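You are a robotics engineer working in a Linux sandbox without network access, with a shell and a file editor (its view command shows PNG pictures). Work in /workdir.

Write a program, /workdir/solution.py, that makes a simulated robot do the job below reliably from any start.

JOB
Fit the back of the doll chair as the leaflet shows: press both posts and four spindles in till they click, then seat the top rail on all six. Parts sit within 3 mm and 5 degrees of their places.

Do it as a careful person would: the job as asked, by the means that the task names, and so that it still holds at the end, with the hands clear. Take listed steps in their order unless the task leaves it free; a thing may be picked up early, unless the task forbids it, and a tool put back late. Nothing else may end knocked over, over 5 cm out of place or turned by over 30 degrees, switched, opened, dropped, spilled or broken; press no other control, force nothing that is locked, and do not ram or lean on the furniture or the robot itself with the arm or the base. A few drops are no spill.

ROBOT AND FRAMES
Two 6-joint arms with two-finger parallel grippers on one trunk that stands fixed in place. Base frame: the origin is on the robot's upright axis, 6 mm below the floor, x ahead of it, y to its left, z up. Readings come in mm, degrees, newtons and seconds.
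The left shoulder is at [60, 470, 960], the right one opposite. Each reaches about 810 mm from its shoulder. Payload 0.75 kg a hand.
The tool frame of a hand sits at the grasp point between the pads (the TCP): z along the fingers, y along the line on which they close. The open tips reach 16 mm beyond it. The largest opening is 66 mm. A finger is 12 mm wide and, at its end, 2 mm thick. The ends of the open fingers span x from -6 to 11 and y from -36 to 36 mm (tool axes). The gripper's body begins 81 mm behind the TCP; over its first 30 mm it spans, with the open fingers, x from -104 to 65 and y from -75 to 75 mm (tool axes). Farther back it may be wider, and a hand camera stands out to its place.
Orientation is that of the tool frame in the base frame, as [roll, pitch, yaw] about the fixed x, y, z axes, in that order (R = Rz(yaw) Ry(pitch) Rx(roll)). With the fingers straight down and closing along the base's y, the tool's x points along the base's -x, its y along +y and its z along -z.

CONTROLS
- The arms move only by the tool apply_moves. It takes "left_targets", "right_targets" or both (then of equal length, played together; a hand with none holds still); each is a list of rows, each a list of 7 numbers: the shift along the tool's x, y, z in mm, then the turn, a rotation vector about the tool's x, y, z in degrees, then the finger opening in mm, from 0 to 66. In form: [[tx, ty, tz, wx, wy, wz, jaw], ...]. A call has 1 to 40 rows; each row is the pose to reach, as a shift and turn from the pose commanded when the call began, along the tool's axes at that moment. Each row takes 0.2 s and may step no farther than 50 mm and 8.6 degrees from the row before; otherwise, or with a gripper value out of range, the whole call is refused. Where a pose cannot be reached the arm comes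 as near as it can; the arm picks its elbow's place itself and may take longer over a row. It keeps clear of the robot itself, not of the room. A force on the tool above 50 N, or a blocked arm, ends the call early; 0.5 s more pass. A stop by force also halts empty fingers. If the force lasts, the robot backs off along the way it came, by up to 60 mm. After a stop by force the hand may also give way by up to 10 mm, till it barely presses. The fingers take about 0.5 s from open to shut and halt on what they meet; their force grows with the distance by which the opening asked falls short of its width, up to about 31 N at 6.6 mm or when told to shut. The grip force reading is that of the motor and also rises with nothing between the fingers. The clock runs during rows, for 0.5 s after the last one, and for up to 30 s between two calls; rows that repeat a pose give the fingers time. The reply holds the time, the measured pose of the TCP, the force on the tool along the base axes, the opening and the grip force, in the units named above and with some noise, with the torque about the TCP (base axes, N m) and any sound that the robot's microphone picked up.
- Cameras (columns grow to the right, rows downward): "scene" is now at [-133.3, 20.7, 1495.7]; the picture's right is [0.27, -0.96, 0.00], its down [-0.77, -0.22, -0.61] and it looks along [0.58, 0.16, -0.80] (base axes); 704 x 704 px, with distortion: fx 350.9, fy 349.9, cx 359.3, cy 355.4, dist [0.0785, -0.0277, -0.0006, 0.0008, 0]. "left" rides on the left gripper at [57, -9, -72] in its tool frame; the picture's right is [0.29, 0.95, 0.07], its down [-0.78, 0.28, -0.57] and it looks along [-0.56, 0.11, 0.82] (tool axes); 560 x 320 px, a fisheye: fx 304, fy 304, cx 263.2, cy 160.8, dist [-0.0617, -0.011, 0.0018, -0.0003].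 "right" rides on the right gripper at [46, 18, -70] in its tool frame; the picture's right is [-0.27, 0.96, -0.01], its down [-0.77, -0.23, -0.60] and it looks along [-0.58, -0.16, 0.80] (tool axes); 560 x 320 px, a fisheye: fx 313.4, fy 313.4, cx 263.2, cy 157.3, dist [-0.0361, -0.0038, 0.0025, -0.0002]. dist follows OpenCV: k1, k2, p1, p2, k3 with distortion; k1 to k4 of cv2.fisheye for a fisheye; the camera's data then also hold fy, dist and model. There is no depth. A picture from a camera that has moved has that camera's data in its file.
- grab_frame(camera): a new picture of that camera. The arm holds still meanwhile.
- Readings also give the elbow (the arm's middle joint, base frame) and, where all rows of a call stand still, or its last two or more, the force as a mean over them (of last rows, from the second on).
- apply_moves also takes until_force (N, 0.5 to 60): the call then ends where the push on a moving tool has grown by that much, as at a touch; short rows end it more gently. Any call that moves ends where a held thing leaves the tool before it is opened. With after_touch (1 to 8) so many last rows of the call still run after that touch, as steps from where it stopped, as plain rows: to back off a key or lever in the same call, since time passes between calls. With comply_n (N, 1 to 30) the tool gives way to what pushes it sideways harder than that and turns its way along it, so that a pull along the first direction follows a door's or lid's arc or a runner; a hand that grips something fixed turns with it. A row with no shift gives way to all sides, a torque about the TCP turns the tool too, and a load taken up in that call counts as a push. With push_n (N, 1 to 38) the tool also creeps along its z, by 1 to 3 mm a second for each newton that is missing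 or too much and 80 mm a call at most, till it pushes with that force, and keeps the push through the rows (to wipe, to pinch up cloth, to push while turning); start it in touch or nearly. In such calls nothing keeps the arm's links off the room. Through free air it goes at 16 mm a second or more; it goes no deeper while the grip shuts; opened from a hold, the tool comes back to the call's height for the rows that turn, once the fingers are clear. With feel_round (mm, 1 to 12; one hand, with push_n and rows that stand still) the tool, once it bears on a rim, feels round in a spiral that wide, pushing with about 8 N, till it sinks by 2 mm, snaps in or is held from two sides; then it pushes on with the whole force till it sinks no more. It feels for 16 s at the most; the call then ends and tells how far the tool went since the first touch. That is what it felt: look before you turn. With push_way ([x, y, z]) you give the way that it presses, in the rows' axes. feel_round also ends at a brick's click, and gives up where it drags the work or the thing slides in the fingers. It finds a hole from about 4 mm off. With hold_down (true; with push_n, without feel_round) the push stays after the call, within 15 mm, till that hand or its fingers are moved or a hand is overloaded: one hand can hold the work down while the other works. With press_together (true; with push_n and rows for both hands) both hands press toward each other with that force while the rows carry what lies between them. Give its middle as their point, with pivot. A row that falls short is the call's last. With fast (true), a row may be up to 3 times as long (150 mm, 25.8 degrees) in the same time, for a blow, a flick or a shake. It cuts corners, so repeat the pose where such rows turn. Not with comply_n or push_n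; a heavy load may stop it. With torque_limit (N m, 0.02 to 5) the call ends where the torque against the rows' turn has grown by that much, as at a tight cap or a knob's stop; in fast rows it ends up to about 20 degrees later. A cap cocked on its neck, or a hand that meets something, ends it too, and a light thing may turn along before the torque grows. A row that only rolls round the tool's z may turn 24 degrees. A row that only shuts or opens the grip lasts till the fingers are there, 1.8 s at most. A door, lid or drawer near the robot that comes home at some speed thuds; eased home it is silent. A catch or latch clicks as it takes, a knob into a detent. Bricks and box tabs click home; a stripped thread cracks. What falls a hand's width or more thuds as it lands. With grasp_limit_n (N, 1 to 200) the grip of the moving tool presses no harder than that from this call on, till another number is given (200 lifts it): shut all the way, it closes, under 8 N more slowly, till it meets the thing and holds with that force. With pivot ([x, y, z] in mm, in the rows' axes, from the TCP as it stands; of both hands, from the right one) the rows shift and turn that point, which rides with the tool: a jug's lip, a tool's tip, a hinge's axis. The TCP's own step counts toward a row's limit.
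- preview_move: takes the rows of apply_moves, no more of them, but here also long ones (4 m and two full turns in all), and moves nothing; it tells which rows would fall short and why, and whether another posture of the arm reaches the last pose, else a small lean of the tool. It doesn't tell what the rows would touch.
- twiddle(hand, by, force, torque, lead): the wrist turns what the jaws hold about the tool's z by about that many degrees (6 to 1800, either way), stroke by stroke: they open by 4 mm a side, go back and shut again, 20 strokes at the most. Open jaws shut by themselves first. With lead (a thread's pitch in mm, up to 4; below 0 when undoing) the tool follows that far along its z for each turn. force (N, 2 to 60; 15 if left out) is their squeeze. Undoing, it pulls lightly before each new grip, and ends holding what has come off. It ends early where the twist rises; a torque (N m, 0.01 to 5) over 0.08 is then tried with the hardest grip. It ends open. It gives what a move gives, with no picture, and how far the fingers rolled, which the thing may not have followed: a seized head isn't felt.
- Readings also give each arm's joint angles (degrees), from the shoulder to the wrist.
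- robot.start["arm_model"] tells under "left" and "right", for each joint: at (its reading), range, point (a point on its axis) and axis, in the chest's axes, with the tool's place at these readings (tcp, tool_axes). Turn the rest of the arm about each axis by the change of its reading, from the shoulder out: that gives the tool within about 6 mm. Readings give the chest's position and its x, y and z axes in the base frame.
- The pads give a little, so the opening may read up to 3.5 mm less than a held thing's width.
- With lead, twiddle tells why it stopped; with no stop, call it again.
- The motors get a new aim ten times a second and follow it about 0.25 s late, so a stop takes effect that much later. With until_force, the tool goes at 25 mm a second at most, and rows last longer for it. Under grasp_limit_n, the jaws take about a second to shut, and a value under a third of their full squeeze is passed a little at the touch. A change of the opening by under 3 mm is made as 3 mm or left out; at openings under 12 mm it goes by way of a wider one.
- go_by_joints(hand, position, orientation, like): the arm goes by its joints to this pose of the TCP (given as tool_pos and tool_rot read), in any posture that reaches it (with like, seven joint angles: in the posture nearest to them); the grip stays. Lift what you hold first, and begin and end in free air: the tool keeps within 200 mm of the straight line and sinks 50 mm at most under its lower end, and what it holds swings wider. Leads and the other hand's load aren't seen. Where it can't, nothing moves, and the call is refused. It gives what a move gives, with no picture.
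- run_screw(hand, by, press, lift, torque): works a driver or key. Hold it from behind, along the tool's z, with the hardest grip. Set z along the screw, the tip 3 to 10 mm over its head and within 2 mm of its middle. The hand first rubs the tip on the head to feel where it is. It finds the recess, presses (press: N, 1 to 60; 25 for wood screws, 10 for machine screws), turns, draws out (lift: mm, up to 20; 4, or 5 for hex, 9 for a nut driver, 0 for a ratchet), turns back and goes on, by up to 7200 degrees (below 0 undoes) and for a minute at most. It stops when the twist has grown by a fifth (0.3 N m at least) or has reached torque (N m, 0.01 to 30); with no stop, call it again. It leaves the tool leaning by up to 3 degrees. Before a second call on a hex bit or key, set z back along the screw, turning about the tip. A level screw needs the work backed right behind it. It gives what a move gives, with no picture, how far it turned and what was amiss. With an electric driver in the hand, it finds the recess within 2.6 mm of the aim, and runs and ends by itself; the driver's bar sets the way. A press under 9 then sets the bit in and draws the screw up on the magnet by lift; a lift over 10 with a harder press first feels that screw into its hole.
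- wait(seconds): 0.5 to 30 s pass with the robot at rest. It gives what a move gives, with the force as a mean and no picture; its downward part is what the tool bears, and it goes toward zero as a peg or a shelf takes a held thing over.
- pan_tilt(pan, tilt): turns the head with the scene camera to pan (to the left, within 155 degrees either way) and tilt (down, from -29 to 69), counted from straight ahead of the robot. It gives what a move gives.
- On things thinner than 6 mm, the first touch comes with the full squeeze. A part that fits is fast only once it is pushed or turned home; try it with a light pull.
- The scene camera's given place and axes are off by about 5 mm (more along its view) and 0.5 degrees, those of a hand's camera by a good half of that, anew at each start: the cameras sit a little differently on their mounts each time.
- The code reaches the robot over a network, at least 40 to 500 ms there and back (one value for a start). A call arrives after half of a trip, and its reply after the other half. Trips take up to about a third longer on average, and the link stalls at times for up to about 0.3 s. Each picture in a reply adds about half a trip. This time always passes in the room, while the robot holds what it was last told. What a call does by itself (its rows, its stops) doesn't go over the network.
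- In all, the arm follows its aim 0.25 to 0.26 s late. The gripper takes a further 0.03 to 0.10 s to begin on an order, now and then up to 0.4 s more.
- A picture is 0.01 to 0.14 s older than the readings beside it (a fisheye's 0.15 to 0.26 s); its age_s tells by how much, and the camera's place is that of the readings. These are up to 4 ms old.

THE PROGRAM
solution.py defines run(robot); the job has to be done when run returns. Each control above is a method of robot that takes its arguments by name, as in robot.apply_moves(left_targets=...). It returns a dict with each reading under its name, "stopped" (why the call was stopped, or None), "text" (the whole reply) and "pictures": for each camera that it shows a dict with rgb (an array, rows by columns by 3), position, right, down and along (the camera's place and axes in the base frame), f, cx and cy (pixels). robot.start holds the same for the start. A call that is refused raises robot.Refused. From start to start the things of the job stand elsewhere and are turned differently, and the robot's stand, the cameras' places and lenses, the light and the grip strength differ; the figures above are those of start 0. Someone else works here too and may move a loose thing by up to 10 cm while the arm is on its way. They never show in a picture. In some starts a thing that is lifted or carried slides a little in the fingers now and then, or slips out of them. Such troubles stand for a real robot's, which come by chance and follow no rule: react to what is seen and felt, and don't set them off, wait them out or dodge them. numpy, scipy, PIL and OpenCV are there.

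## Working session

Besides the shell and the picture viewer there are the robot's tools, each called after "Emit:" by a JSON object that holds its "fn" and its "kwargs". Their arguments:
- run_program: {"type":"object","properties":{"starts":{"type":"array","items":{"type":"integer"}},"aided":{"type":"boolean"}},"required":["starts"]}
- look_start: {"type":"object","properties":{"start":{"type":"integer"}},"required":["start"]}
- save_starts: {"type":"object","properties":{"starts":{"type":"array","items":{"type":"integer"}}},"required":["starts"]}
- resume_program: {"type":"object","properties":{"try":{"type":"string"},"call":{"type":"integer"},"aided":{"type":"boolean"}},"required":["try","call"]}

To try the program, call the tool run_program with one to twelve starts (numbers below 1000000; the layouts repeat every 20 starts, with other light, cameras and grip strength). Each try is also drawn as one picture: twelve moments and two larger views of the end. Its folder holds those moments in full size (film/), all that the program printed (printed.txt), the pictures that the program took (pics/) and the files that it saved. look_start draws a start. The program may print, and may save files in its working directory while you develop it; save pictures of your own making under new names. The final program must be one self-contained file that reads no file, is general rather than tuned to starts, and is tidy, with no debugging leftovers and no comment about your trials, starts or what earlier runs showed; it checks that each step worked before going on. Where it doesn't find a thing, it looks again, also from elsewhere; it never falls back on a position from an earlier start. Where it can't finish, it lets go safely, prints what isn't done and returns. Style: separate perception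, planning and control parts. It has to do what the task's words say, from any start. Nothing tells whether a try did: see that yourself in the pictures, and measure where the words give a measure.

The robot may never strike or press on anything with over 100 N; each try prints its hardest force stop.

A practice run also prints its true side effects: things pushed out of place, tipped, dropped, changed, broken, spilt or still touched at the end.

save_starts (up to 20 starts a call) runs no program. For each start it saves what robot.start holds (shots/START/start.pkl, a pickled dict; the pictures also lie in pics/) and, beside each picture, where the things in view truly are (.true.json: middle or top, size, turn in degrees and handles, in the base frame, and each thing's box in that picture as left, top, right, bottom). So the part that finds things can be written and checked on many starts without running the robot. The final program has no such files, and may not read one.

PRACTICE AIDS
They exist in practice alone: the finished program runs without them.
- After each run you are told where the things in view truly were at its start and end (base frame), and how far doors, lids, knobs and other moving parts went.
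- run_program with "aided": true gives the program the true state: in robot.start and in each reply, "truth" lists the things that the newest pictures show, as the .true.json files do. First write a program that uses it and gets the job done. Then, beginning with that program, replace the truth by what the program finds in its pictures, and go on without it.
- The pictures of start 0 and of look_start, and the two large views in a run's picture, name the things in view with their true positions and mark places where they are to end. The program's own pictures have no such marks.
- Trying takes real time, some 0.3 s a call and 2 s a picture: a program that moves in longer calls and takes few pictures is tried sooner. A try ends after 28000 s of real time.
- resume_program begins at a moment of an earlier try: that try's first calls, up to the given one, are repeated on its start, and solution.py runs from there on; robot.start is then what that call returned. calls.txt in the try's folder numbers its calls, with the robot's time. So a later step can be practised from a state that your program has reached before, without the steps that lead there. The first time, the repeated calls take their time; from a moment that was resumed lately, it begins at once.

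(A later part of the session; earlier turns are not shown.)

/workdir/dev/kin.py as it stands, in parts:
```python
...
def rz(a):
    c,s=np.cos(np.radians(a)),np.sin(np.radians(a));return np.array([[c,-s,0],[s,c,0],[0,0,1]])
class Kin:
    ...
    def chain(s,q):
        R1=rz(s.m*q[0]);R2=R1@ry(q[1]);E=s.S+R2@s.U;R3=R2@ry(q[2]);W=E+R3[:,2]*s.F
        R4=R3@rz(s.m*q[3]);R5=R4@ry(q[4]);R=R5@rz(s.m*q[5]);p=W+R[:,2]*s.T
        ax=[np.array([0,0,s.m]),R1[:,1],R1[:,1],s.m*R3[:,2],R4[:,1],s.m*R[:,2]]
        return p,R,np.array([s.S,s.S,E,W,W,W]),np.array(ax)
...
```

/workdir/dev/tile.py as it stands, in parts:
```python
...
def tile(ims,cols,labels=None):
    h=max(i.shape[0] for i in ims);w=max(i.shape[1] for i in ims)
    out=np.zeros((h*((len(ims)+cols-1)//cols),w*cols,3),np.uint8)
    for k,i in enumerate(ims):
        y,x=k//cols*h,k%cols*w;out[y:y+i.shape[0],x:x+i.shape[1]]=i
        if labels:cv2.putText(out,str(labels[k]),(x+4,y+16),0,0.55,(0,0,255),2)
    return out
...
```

View /workdir/v/b.png

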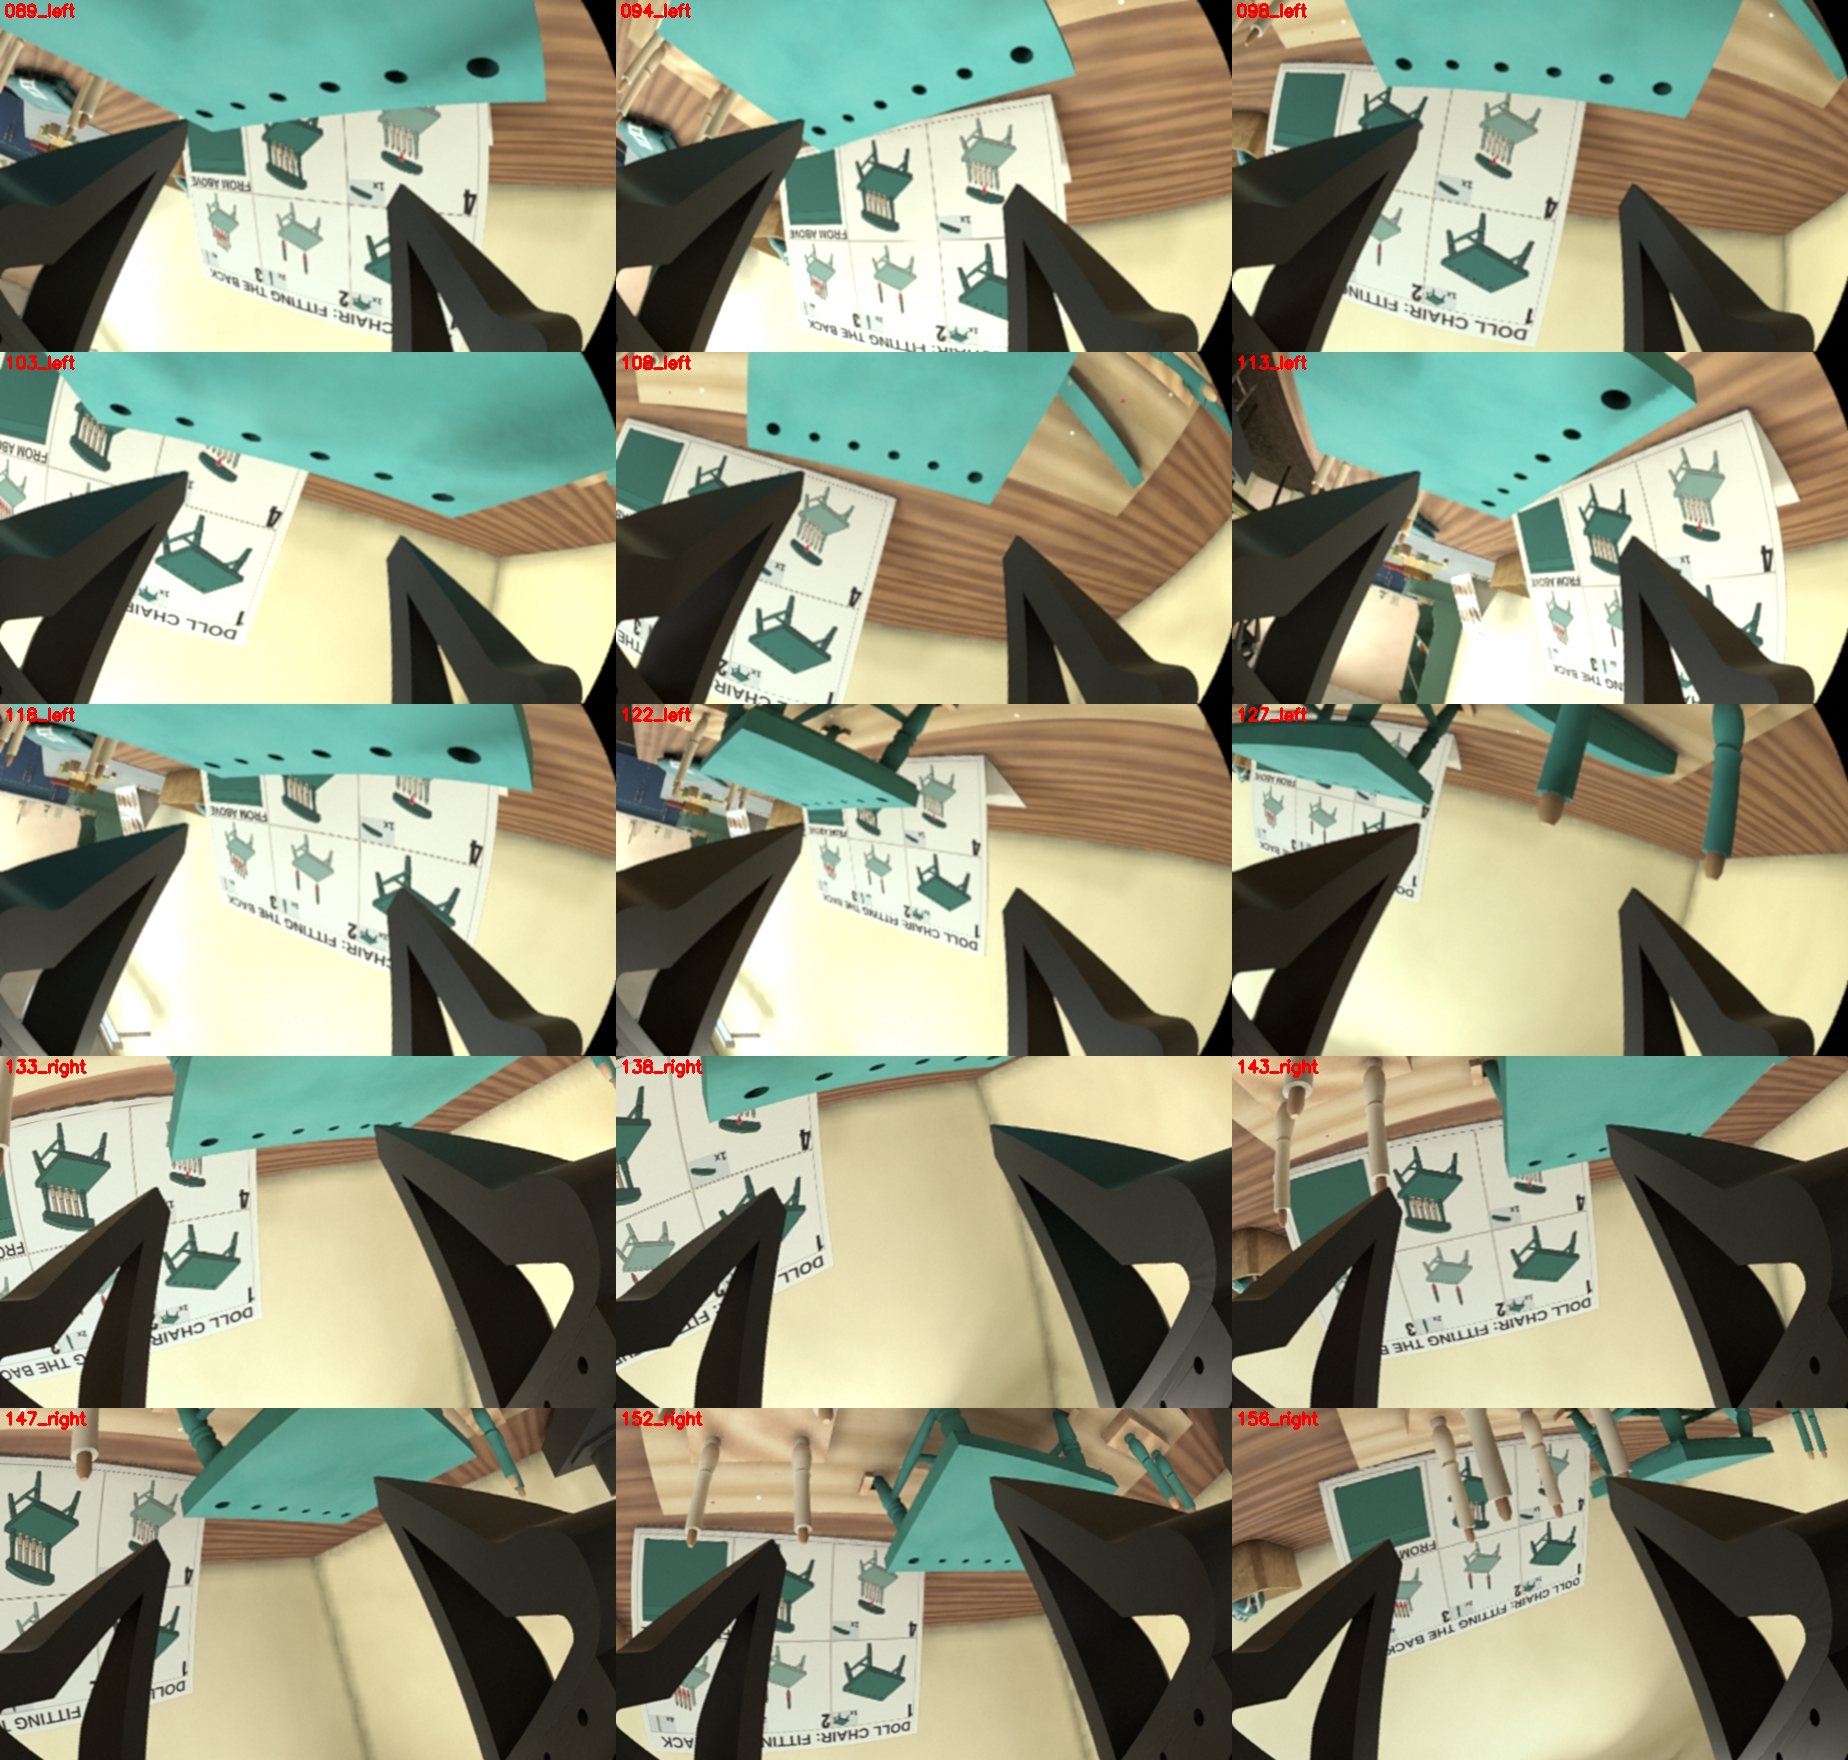

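View /workdir/v/a.png

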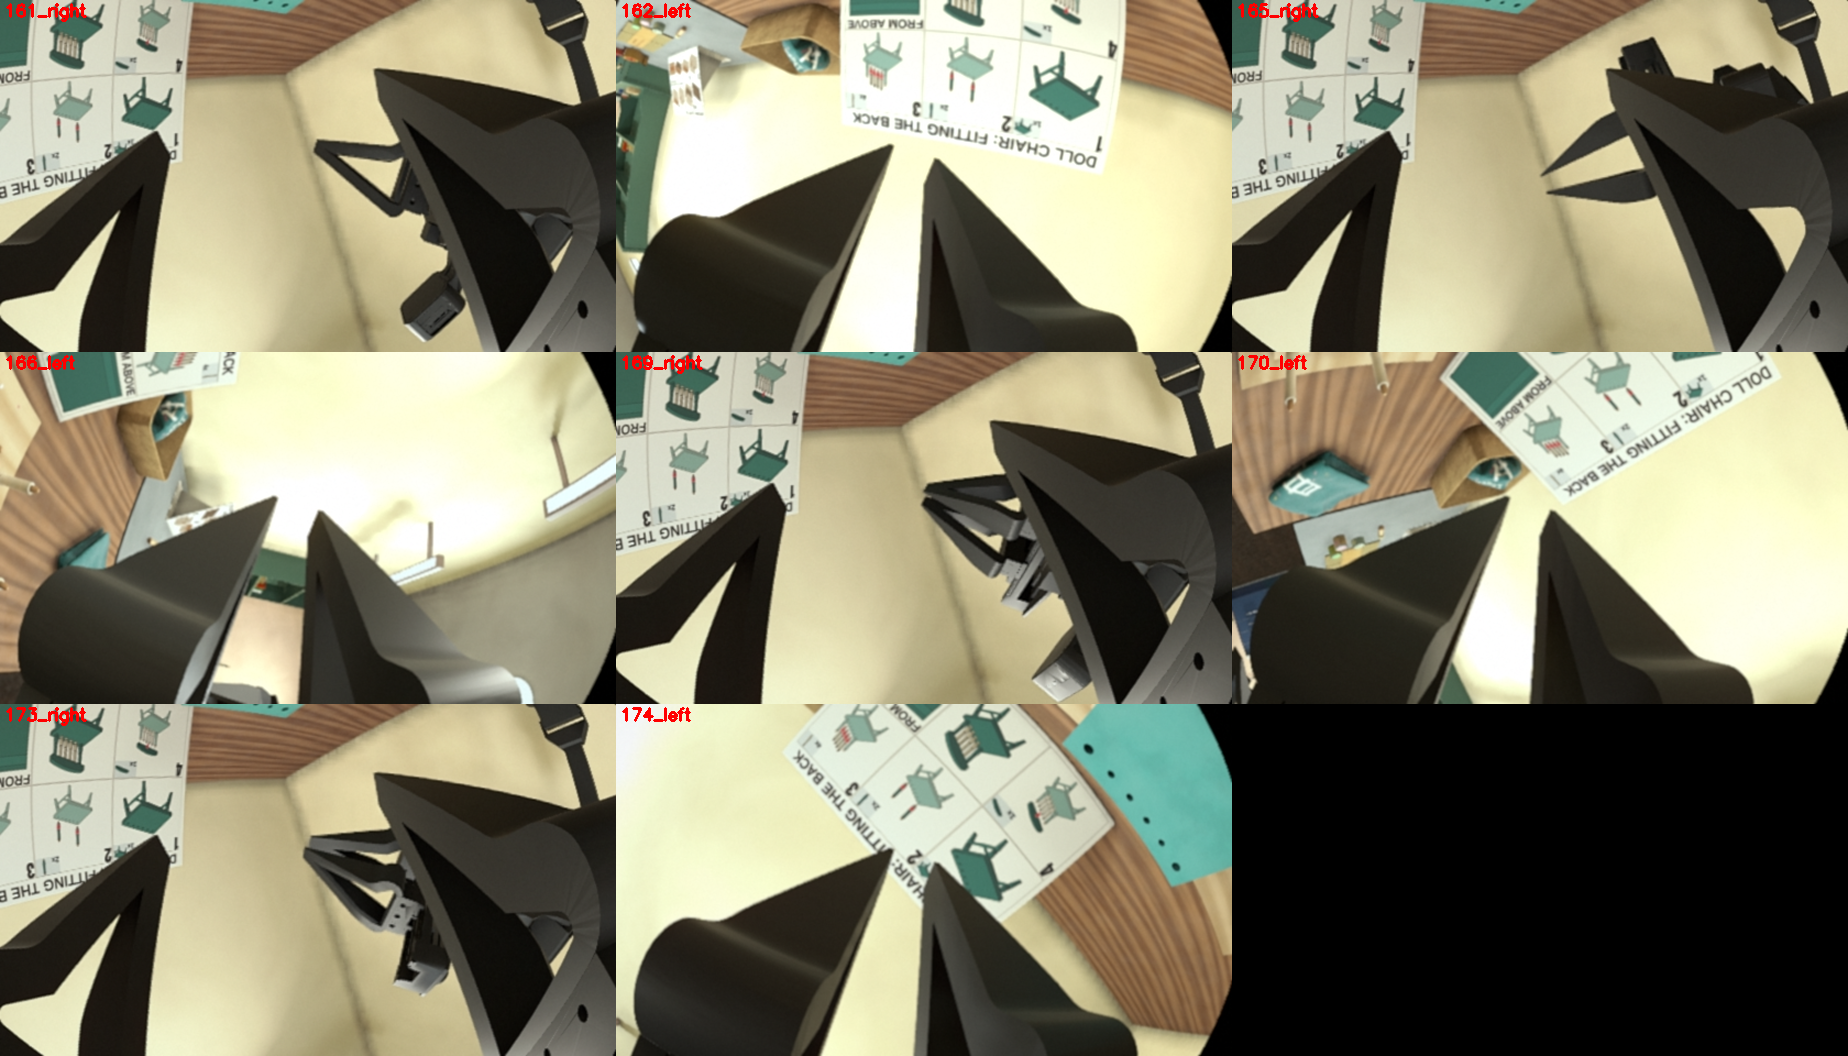

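```bash
cd /workdir && cat > dev/cam.py <<'EOF'
import numpy as np, cv2, json, pickle
from scipy.spatial.transform import Rotation as Ro
np.set_printoptions(precision=2,suppress=True,linewidth=200)
class Cam:
    def __init__(s,p):
        s.rgb=p['rgb'];s.p=np.array(p['position'],float)
        s.R=Ro.from_matrix(np.array([p['right'],p['down'],p['along']]).T).as_matrix()
        s.f=np.array([p['f'],p.get('fy',p['f'])]);s.c=np.array([p['cx'],p['cy']]);s.k=np.array(p['dist']);s.fish=p['model']=='fisheye'
    def pix(s,X):
        k=s.k
        if s.fish:
            r=np.hypot(X[...,0],X[...,1])+1e-9;t=np.arctan2(r,X[...,2]);t2=t*t
            return X[...,:2]*(t*(1+t2*(k[0]+t2*(k[1]+t2*(k[2]+t2*k[3]))))/r)[...,None]*s.f+s.c
        x,y=X[...,0]/X[...,2],X[...,1]/X[...,2];r2=x*x+y*y;g=1+r2*(k[0]+r2*(k[1]+r2*k[4]))
        return np.stack([x*g+2*k[2]*x*y+k[3]*(r2+2*x*x),y*g+k[2]*(r2+2*y*y)+2*k[3]*x*y],-1)*s.f+s.c
    def proj(s,P): return s.pix((np.asarray(P,float)-s.p)@s.R)
    def ray(s,uv):
        K=np.array([[s.f[0],0,s.c[0]],[0,s.f[1],s.c[1]],[0,0,1]]);uv=np.asarray(uv,float).reshape(-1,1,2)
        n=(cv2.fisheye.undistortPoints if s.fish else cv2.undistortPoints)(uv,K,s.k)[:,0]
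        v=np.c_[n,np.ones(len(n))];return v/np.linalg.norm(v,axis=1)[:,None]@s.R.T
    def onz(s,uv,z):
        r=s.ray(uv);return s.p+r*((z-s.p[2])/r[:,2])[:,None]
def load(path):
    p=json.load(open(path+'.json'));p['rgb']=cv2.imread(path+'.png')[...,::-1].copy();return Cam(p)
def warp(c,O,A,B,w,h):
    u,v=np.meshgrid(np.arange(w),np.arange(h));uv=c.proj(O+u[...,None]*A+v[...,None]*B).astype(np.float32)
    return cv2.remap(c.rgb,uv[...,0],uv[...,1],cv2.INTER_CUBIC)[...,::-1].copy()
EOF
cat > dev/a2.py <<'EOF'
import sys;sys.path.insert(0,'/workdir/dev')
from cam import *;from kin import *;from tile import tile
R=rz(15);C=np.array([459,136,873.]);ims=[]
for f in['003_start0/pics/003_scene','003_start0/pics/108_left','002_start0/pics/009_left','003_start0/pics/152_right']:
    c=load('runs/'+f);im=warp(c,C+R@[100,100,0],R@[0,-.25,0],R@[-.25,0,0],800,800)
    for k in range(0,800,80):cv2.line(im,(k,0),(k,799),(0,0,255));cv2.line(im,(0,k),(799,k),(0,0,255))
    ims.append(im)
cv2.imwrite('v/a.png',tile(ims,2))
EOF
python3 dev/a2.py
```

```text
(no output)
```

View /workdir/v/a.png

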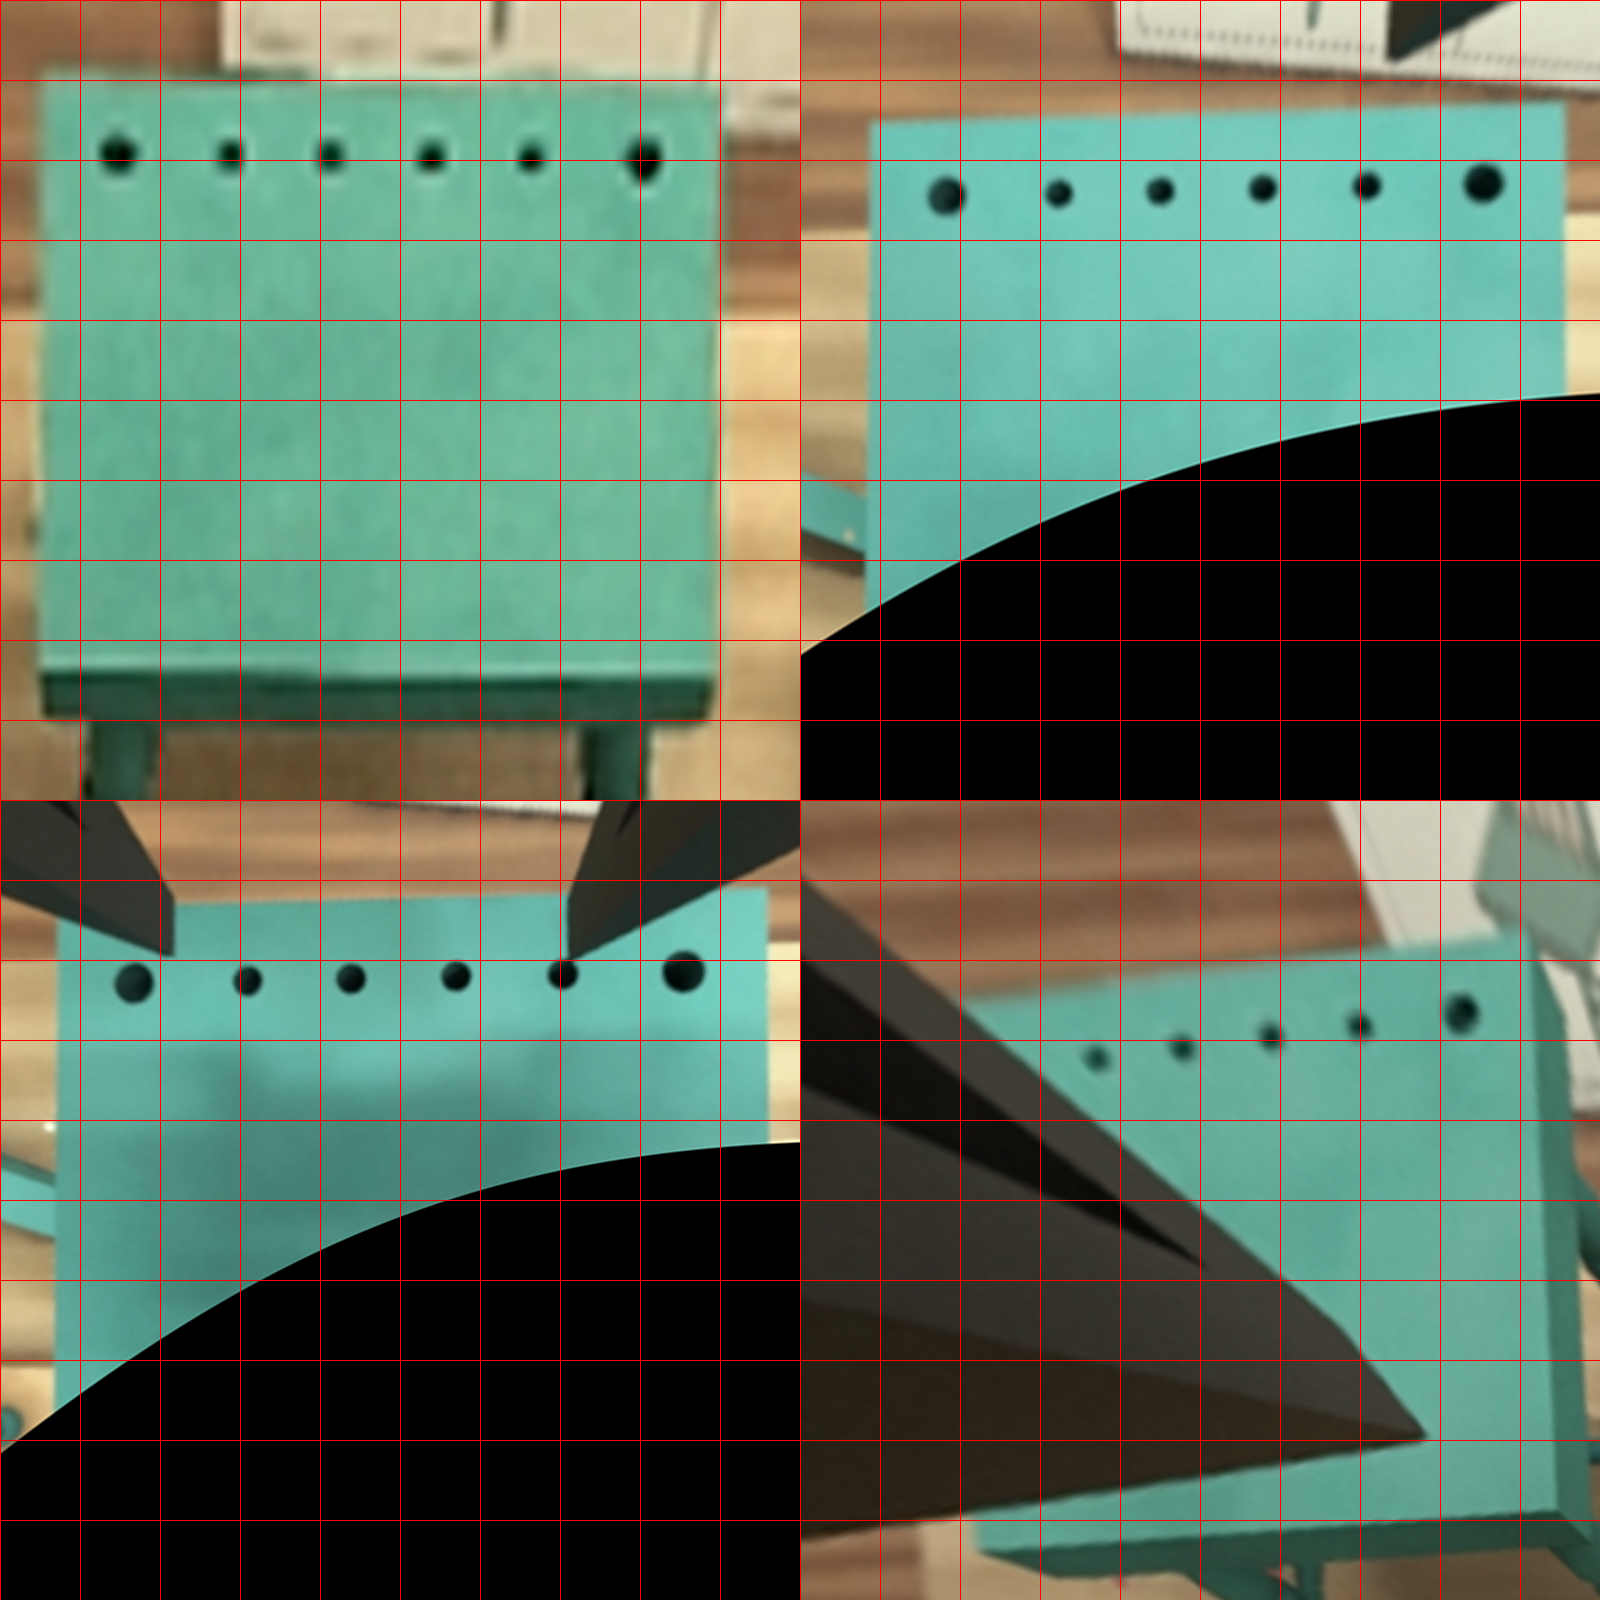

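```bash
cd /workdir && cat > dev/a3.py <<'EOF'
import pickle,sys;sys.path.insert(0,'/workdir/dev')
from kin import *
from scipy.optimize import least_squares
np.set_printoptions(precision=2,suppress=True,linewidth=200)
LOG=pickle.load(open('runs/003_start0/log.pkl','rb'))
def fine(K,h,d):
    q0=np.delete(d[h+'_joint angles'],2);Rm=Ro.from_euler('xyz',d[h+'_tool_rot'],degrees=True).as_matrix()
    def f(q):
        p,R,P,A=K.chain(q)
        return np.r_[(p-d[h+'_tool_pos'])/.03,Ro.from_matrix(R@Rm.T).as_rotvec(degrees=True)/.03,(q-q0)/.03]
    r=least_squares(f,q0);return r.x,r.cost,K.chain(r.x)[2][2]-d[h+'_elbow'],r.x-q0
pq=None
for e in LOG[:34]:
    if e[0]!='move':continue
    _,h,qc,d=e;K=Kin(h);q,c,el,dd=fine(K,h,d)
    if pq is not None:print(h[0],'step',q-pq,'dq',q-qc,round(c,1),el,dd)
    pq=q
EOF
python3 dev/a3.py
cat > dev/a2.py <<'EOF'
import sys;sys.path.insert(0,'/workdir/dev')
from cam import *;from kin import *;from tile import tile
ims=[]
for f,P in[('003_start0/pics/127_left',[310,364,829]),('002_start0/pics/048_right',[528,-92,829]),('003_start0/pics/143_right',[509,-18,829]),('003_start0/pics/152_right',[509,-18,829]),('002_start0/pics/004_left',[310,364,829])]:
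    c=load('runs/'+f);P=np.array(P,float);a=np.cross(P-c.p,[0,0,1]);a/=np.linalg.norm(a)
    im=warp(c,P-35*a+[0,0,90],a*.2,np.array([0,0,-.2]),350,900)
    ims.append(im)
cv2.imwrite('v/a.png',tile(ims,5))
EOF
python3 dev/a2.py
```

```text
r step [-18.12  -0.73   6.29   2.34  -5.45  -8.17] dq [-0.38  1.43 -0.28 -0.2   0.49 -0.39] 5.3 [ 0.18 -0.19  0.09] [-0.01 -0.03 -0.03  0.03 -0.05  0.03]
l step [ 30.07  32.59   0.27 -64.84 -56.55  82.18] dq [-0.05 -0.41  0.76 -0.48 -0.1   0.64] 4.1 [-0.19 -0.05 -0.18] [-0.04 -0.04 -0.06 -0.01 -0.    0.01]
l step [0. 0. 0. 0. 0. 0.] dq [-0.05 -0.41  0.76 -0.48 -0.1   0.64] 4.1 [-0.19 -0.05 -0.18] [-0.04 -0.04 -0.06 -0.01 -0.    0.01]
l step [ 0.26  0.38  0.03  0.41  0.27 -0.1 ] dq [ 0.01 -0.23  0.98 -0.27 -0.03  0.33] 2.5 [-0.05  0.33  0.1 ] [ 0.02  0.04 -0.03 -0.   -0.03  0.01]
l step [-0.02  0.33 -0.18  1.21  0.05 -0.88] dq [-0.21 -0.1   1.    0.74 -0.18 -0.74] 6.5 [ 0.09  0.33 -0.54] [ 0.   -0.03 -0.01  0.01  0.02  0.03]
l step [ 0.13  0.28 -0.13 -0.41  0.03  0.77] dq [-0.28 -0.02  1.08  0.13 -0.35 -0.17] 4.8 [0.08 0.31 0.09] [ 0.03  0.05 -0.04  0.   -0.05 -0.  ]
l step [ 0.31  0.11 -0.1  -0.02  0.26  0.5 ] dq [-0.17 -0.11  1.18 -0.09 -0.29  0.13] 8.0 [ 0.24  0.23 -0.2 ] [ 0.04 -0.04 -0.03 -0.02  0.01  0.  ]
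l step [ 0.27  0.21 -0.2   0.02  0.19  0.01] dq [-0.1  -0.1   1.18 -0.27 -0.29 -0.06] 3.1 [-0.41  0.37 -0.36] [ 0.01 -0.03 -0.03 -0.    0.    0.02]
l step [ 0.13  0.33 -0.33  0.52  0.3   0.12] dq [-0.17  0.02  1.05  0.05 -0.19 -0.14] 5.9 [-0.26 -0.02 -0.13] [-0.06 -0.   -0.06  0.02  0.    0.03]
l step [ 0.2   0.24 -0.19 -0.01  0.1   0.28] dq [-0.17  0.06  1.06 -0.17 -0.3  -0.06] 7.9 [ 0.36 -0.2  -0.44] [0.04 0.03 0.05 0.   0.   0.02]
l step [-0.01 -0.01 -0.03  0.39 -0.03 -0.31] dq [ 0.02  0.25  0.83  0.42 -0.13 -0.16] 5.3 [ 0.31 -0.14 -0.42] [ 0.03  0.02  0.02 -0.01 -0.03  0.01]
l step [ 0.01  0.01 -0.02 -0.3   0.03 -0.09] dq [ 0.23  0.46  0.61  0.33  0.11 -0.06] 5.5 [ 0.35 -0.2  -0.44] [ 0.04  0.03 -0.01 -0.    0.    0.01]
l step [-0.27  0.01  0.01 -0.78 -0.13  0.31] dq [ 0.16  0.67  0.41 -0.25  0.17  0.46] 5.2 [-0.3   0.43 -0.45] [-0.03  0.04 -0.    0.02 -0.03  0.03]
l step [-0.27  0.02 -0.03  0.07 -0.21 -0.54] dq [0.09 0.89 0.18 0.01 0.16 0.11] 4.7 [-0.08 -0.5  -0.49] [-0.01  0.06 -0.03 -0.02 -0.04 -0.01]
l step [-0.19  0.   -0.02 -0.18 -0.3  -0.27] dq [ 0.1   1.09 -0.03  0.03  0.06  0.04] 6.3 [ 0.15 -0.26 -0.5 ] [ 0.01  0.06 -0.05 -0.   -0.04  0.02]
l step [-0.05 -0.03  0.24 -0.4   0.03  0.29] dq [ 0.25  1.26  0.01 -0.17  0.29  0.54] 2.6 [ 0.11 -0.09 -0.44] [-0.05  0.03 -0.    0.   -0.01  0.01]
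l step [-0.38 -0.04  0.13  0.02 -0.39 -0.69] dq [ 0.07  1.42 -0.06  0.05  0.1   0.04] 1.6 [-0.68  0.44 -0.47] [-0.03 -0.01  0.03  0.02 -0.    0.02]
l step [-0.28  0.07  0.14  0.27 -0.2  -0.41] dq [-0.02  1.69 -0.12  0.52  0.1  -0.16] 4.9 [ 0.02 -0.64 -0.5 ] [-0.01  0.07 -0.03 -0.01 -0.    0.01]
l step [-0.12 -0.05  0.27 -0.47 -0.02 -0.4 ] dq [ 0.07  1.84 -0.04  0.25  0.28 -0.36] 3.8 [-0.04 -0.3  -0.4 ] [-0.02  0.01  0.04  0.02 -0.02  0.01]
l step [-0.1   0.04 -0.04  0.2  -0.06 -0.28] dq [ 0.16  2.08 -0.28  0.65  0.42 -0.44] 6.1 [ 0.22 -0.29 -0.47] [-0.03  0.05  0.    0.02  0.02  0.03]
l step [-0.08 -0.02  0.15  0.21 -0.03 -0.29] dq [ 0.29  2.26 -0.33  1.06  0.59 -0.52] 6.7 [ 0.25 -0.13 -0.44] [-0.01  0.03 -0.05  0.03 -0.02  0.05]
l step [-0.26 -0.32  0.4  -0.62 -0.6   0.26] dq [ 0.22  2.13 -0.14  0.64  0.19 -0.06] 3.3 [ 0.34 -0.4   0.13] [ 0.03  0.01  0.05  0.01 -0.01  0.01]
l step [-0.34 -0.23  0.18  0.3  -0.28 -1.1 ] dq [ 0.08  2.11 -0.16  1.14  0.11 -0.96] 2.2 [-0.12 -0.19  0.52] [-0.01 -0.02  0.03  0.01  0.01  0.01]
l step [-0.01 -0.    0.01  0.02 -0.03 -0.09] dq [ 0.27  2.3  -0.35  1.35  0.28 -0.85] 5.0 [-0.13 -0.16  0.53] [-0.02 -0.03  0.03  0.02 -0.02  0.02]
l step [ 0.01  0.01 -0.01 -0.    0.04  0.  ] dq [ 0.08  2.11 -0.17  1.15  0.12 -1.04] 3.6 [-0.12 -0.19  0.52] [-0.01 -0.02  0.02  0.02  0.02  0.03]
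l step [-0.    0.01 -0.    0.18 -0.   -0.03] dq [-0.13  1.91  0.03  1.13 -0.08 -1.27] 0.6 [-0.09 -0.21  0.51] [-0.02 -0.01  0.02 -0.    0.01 -0.  ]
l step [ 0.3   0.02  0.02 -0.08  0.39  0.94] dq [-0.03  1.74  0.25  0.85  0.11 -0.53] 9.1 [-0.14  0.33  0.67] [-0.02  0.01  0.04  0.02  0.01  0.04]
l step [ 0.15  0.02 -0.03 -0.51  0.08  0.58] dq [-0.08  1.55  0.42  0.14 -0.01 -0.15] 2.5 [-0.25  0.08  0.64] [ 0.03  0.03  0.01  0.01 -0.01  0.02]
l step [ 0.11 -0.    0.01  0.49  0.13 -0.21] dq [-0.17  1.35  0.63  0.43 -0.08 -0.56] 4.6 [ 0.62 -0.06  0.44] [0.04 0.03 0.01 0.   0.02 0.01]
l step [ 0.18 -0.04 -0.23  0.53  0.3   0.03] dq [-0.18  1.11  0.59  0.76  0.02 -0.73] 5.8 [ 0.26 -0.16  0.51] [ 0.02 -0.01 -0.02  0.03  0.02  0.04]
l step [ 0.19 -0.01 -0.14 -0.03  0.16  0.26] dq [-0.19  0.91  0.65  0.54 -0.02 -0.67] 3.3 [ 0.01 -0.38  0.52] [ 0.02 -0.02  0.04  0.01 -0.03  0.  ]
l step [0. 0. 0. 0. 0. 0.] dq [-0.19  0.91  0.65  0.54 -0.02 -0.67] 3.3 [ 0.01 -0.38  0.52] [ 0.02 -0.02  0.04  0.01 -0.03  0.  ]
```

View /workdir/v/a.png

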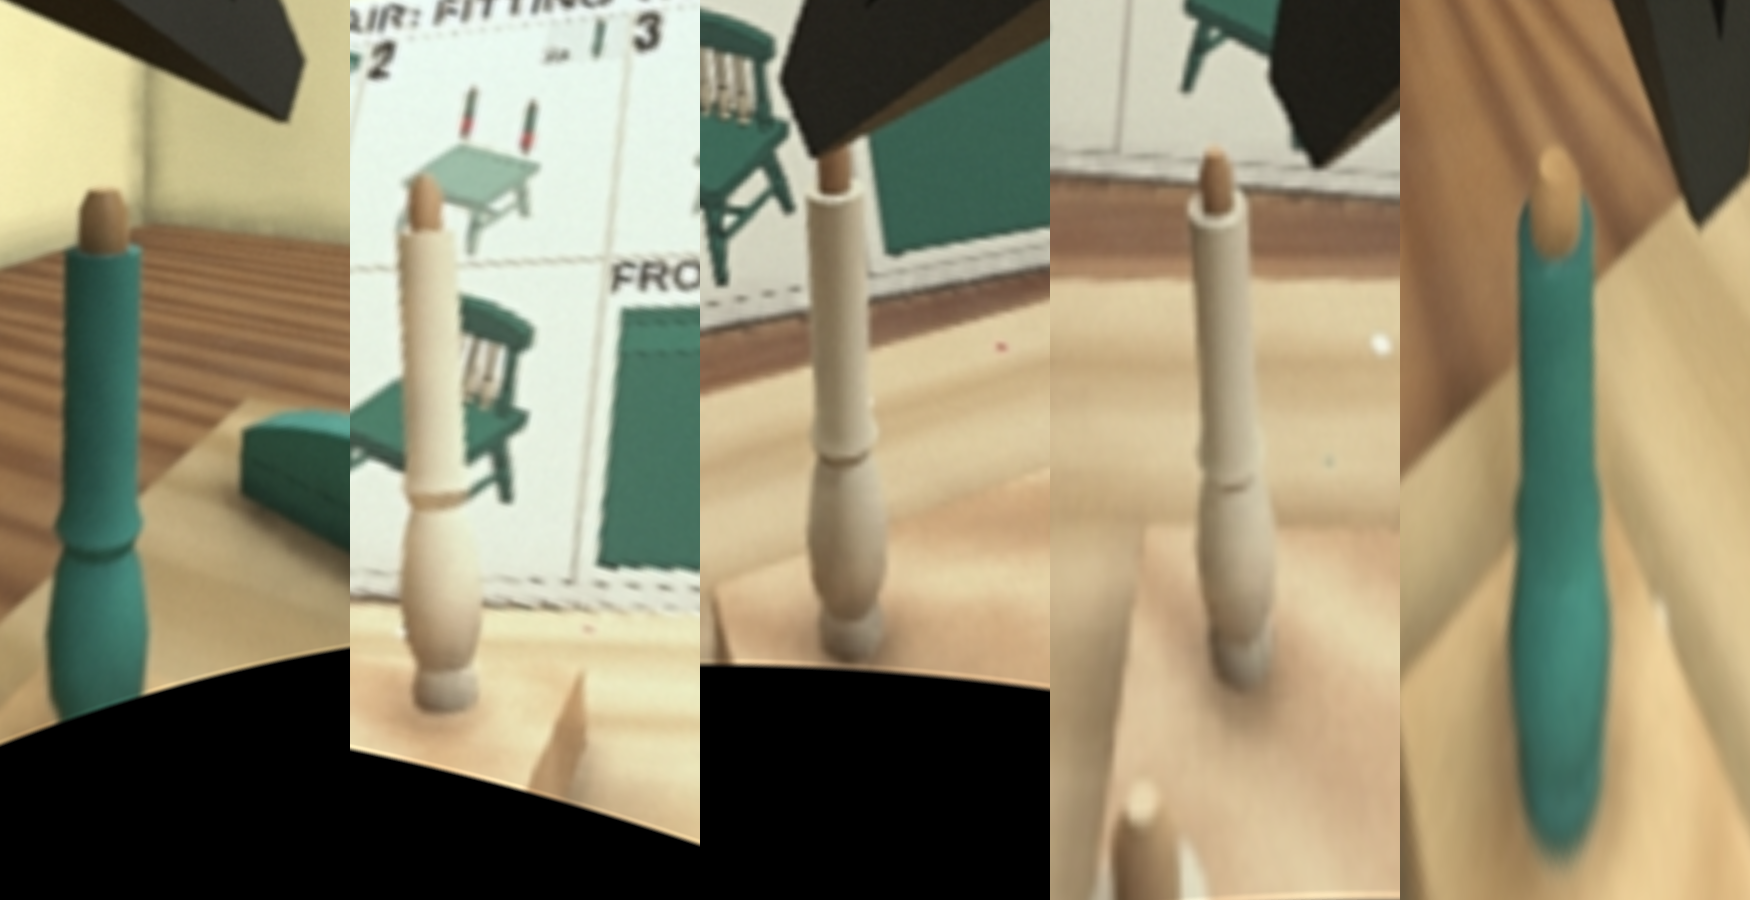

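```bash
cd /workdir && cat > dev/reach.py <<'EOF'
import json,sys;sys.path.insert(0,'/workdir/dev')
from kin import *
S={'l':np.array([60,470,960.]),'r':np.array([60,-470,960.])}
def maxdip(h,p,yaws,lim=596):
    for dip in range(90,-1,-2):
        for y in yaws:
            z=np.array([np.cos(np.radians(y))*np.cos(np.radians(dip)),np.sin(np.radians(y))*np.cos(np.radians(dip)),-np.sin(np.radians(dip))])
            if np.linalg.norm(p-205*z-S[h])<lim:return dip
    return -1
A=np.arange(-90,91,3)
for s in range(20):
    t=json.load(open(f'shots/{s}/pics/000_scene.true.json'))['things']
    g=lambda n:[x for x in t if x['name']==n]
    c=g('doll chair')[0];yaw=c['yaw']+90;sc=g('chair work board')[0]['size'][0]/629;C=np.array([*c['centre'][:2],c['foot_top_z'][1]])
    H=[C+rz(yaw)@np.array([57,y,100])*sc for y in(66,37.5,12.5,-12.5,-37.5,-66)]
    sp=[np.array(x['centre'])+[0,0,45] for x in g('spindle')];po=[np.array(x['centre'])+[0,0,45] for x in g('back post')]
    r=g('top rail')[0];rc=C+rz(yaw)@np.array([57,0,135])*sc
    print(f'{s:2d} yaw{yaw:4.0f} L sp',[maxdip('l',p,A) for p in sp],'h20',[maxdip('l',p,[yaw-20]) for p in H],'h5free',maxdip('l',H[5],A),'| R sp',min(maxdip('r',p,A) for p in sp),'h20',[maxdip('r',p,[yaw+20]) for p in H[1:5]],'h35',[maxdip('r',p,[yaw+35]) for p in H[1:5]],'| rail pick',maxdip('l',np.array(r['centre'])+[0,0,30],[r['yaw'],r['yaw']+180]),'L',maxdip('l',rc,[yaw-90]),'R',maxdip('r',rc,[yaw+90]))
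EOF
python3 dev/reach.py
```

```text
 0 yaw  15 L sp [78, 58, 68, 46] h20 [90, 90, 90, 86, 80, 72] h5free 74 | R sp 74 h20 [-1, 12, 24, 32] h35 [10, 22, 30, 36] | rail pick 90 L 84 R -1
 1 yaw -10 L sp [66, 46, 48, 20] h20 [74, 70, 66, 62, 56, 50] h5free 54 | R sp 90 h20 [52, 60, 68, 74] h35 [58, 64, 70, 76] | rail pick 90 L 42 R 60
 2 yaw   6 L sp [82, 62, 70, 50] h20 [90, 90, 90, 90, 84, 76] h5free 78 | R sp 90 h20 [22, 34, 42, 50] h35 [34, 42, 48, 54] | rail pick 90 L 86 R 22
 3 yaw  -2 L sp [48, -1, 26, -1] h20 [66, 60, 54, 48, 42, 32] h5free 40 | R sp 90 h20 [52, 58, 64, 70] h35 [56, 62, 66, 72] | rail pick 90 L 32 R 48
 4 yaw  -4 L sp [76, 56, 60, 38] h20 [88, 84, 78, 74, 68, 62] h5free 66 | R sp 90 h20 [34, 44, 52, 60] h35 [44, 50, 58, 64] | rail pick 90 L 64 R 44
 5 yaw -12 L sp [56, 32, 36, -1] h20 [66, 62, 56, 52, 46, 38] h5free 44 | R sp 90 h20 [66, 74, 82, 88] h35 [70, 76, 82, 88] | rail pick 90 L 26 R 74
 6 yaw   3 L sp [70, 50, 54, 28] h20 [80, 74, 70, 66, 60, 54] h5free 58 | R sp 80 h20 [-1, -1, 20, 30] h35 [4, 20, 30, 36] | rail pick 90 L 50 R -1
 7 yaw   9 L sp [70, 50, 60, 36] h20 [90, 90, 84, 78, 70, 64] h5free 68 | R sp 90 h20 [36, 42, 48, 54] h35 [42, 46, 52, 56] | rail pick 90 L 74 R 16
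 8 yaw   9 L sp [88, 70, 76, 58] h20 [90, 90, 90, 90, 86, 80] h5free 80 | R sp 76 h20 [-1, -1, 12, 26] h35 [-1, 14, 24, 32] | rail pick 90 L 88 R -1
 9 yaw  11 L sp [70, 50, 60, 36] h20 [90, 90, 84, 78, 70, 62] h5free 68 | R sp 86 h20 [22, 32, 38, 44] h35 [30, 36, 42, 48] | rail pick 90 L 74 R -1
10 yaw   5 L sp [78, 56, 66, 44] h20 [90, 90, 90, 84, 78, 70] h5free 74 | R sp 90 h20 [40, 48, 54, 60] h35 [46, 52, 58, 64] | rail pick 90 L 82 R 38
11 yaw   3 L sp [80, 60, 68, 48] h20 [90, 90, 88, 82, 78, 70] h5free 72 | R sp 90 h20 [24, 34, 44, 50] h35 [36, 42, 48, 54] | rail pick 90 L 78 R 26
12 yaw -11 L sp [70, 54, 48, 26] h20 [64, 62, 58, 56, 52, 48] h5free 48 | R sp 88 h20 [-1, -1, 20, 34] h35 [8, 26, 36, 42] | rail pick 76 L -1 R 8
13 yaw   5 L sp [54, 26, 38, -1] h20 [72, 68, 62, 56, 50, 40] h5free 48 | R sp 90 h20 [36, 44, 50, 54] h35 [42, 46, 52, 56] | rail pick 90 L 46 R 6
14 yaw   0 L sp [68, 46, 54, 28] h20 [86, 80, 74, 70, 64, 56] h5free 60 | R sp 90 h20 [42, 50, 58, 64] h35 [48, 54, 60, 66] | rail pick 90 L 62 R 42
15 yaw  -1 L sp [58, 34, 42, -1] h20 [74, 70, 64, 58, 52, 44] h5free 52 | R sp 90 h20 [50, 56, 62, 68] h35 [54, 60, 64, 70] | rail pick 90 L 48 R 48
16 yaw   6 L sp [90, 70, 80, 60] h20 [90, 90, 90, 90, 90, 88] h5free 88 | R sp 90 h20 [34, 44, 52, 58] h35 [42, 50, 56, 62] | rail pick 90 L 90 R 40
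17 yaw   4 L sp [68, 46, 54, 28] h20 [88, 82, 76, 72, 66, 58] h5free 62 | R sp 90 h20 [30, 40, 48, 54] h35 [38, 46, 52, 56] | rail pick 90 L 64 R 22
18 yaw -10 L sp [70, 50, 54, 30] h20 [84, 78, 74, 70, 64, 58] h5free 60 | R sp 90 h20 [62, 70, 78, 86] h35 [66, 74, 80, 86] | rail pick 90 L 58 R 72
19 yaw   6 L sp [68, 46, 54, 28] h20 [88, 82, 78, 72, 66, 58] h5free 62 | R sp 90 h20 [30, 38, 46, 52] h35 [38, 44, 50, 54] | rail pick 90 L 66 R 10
```

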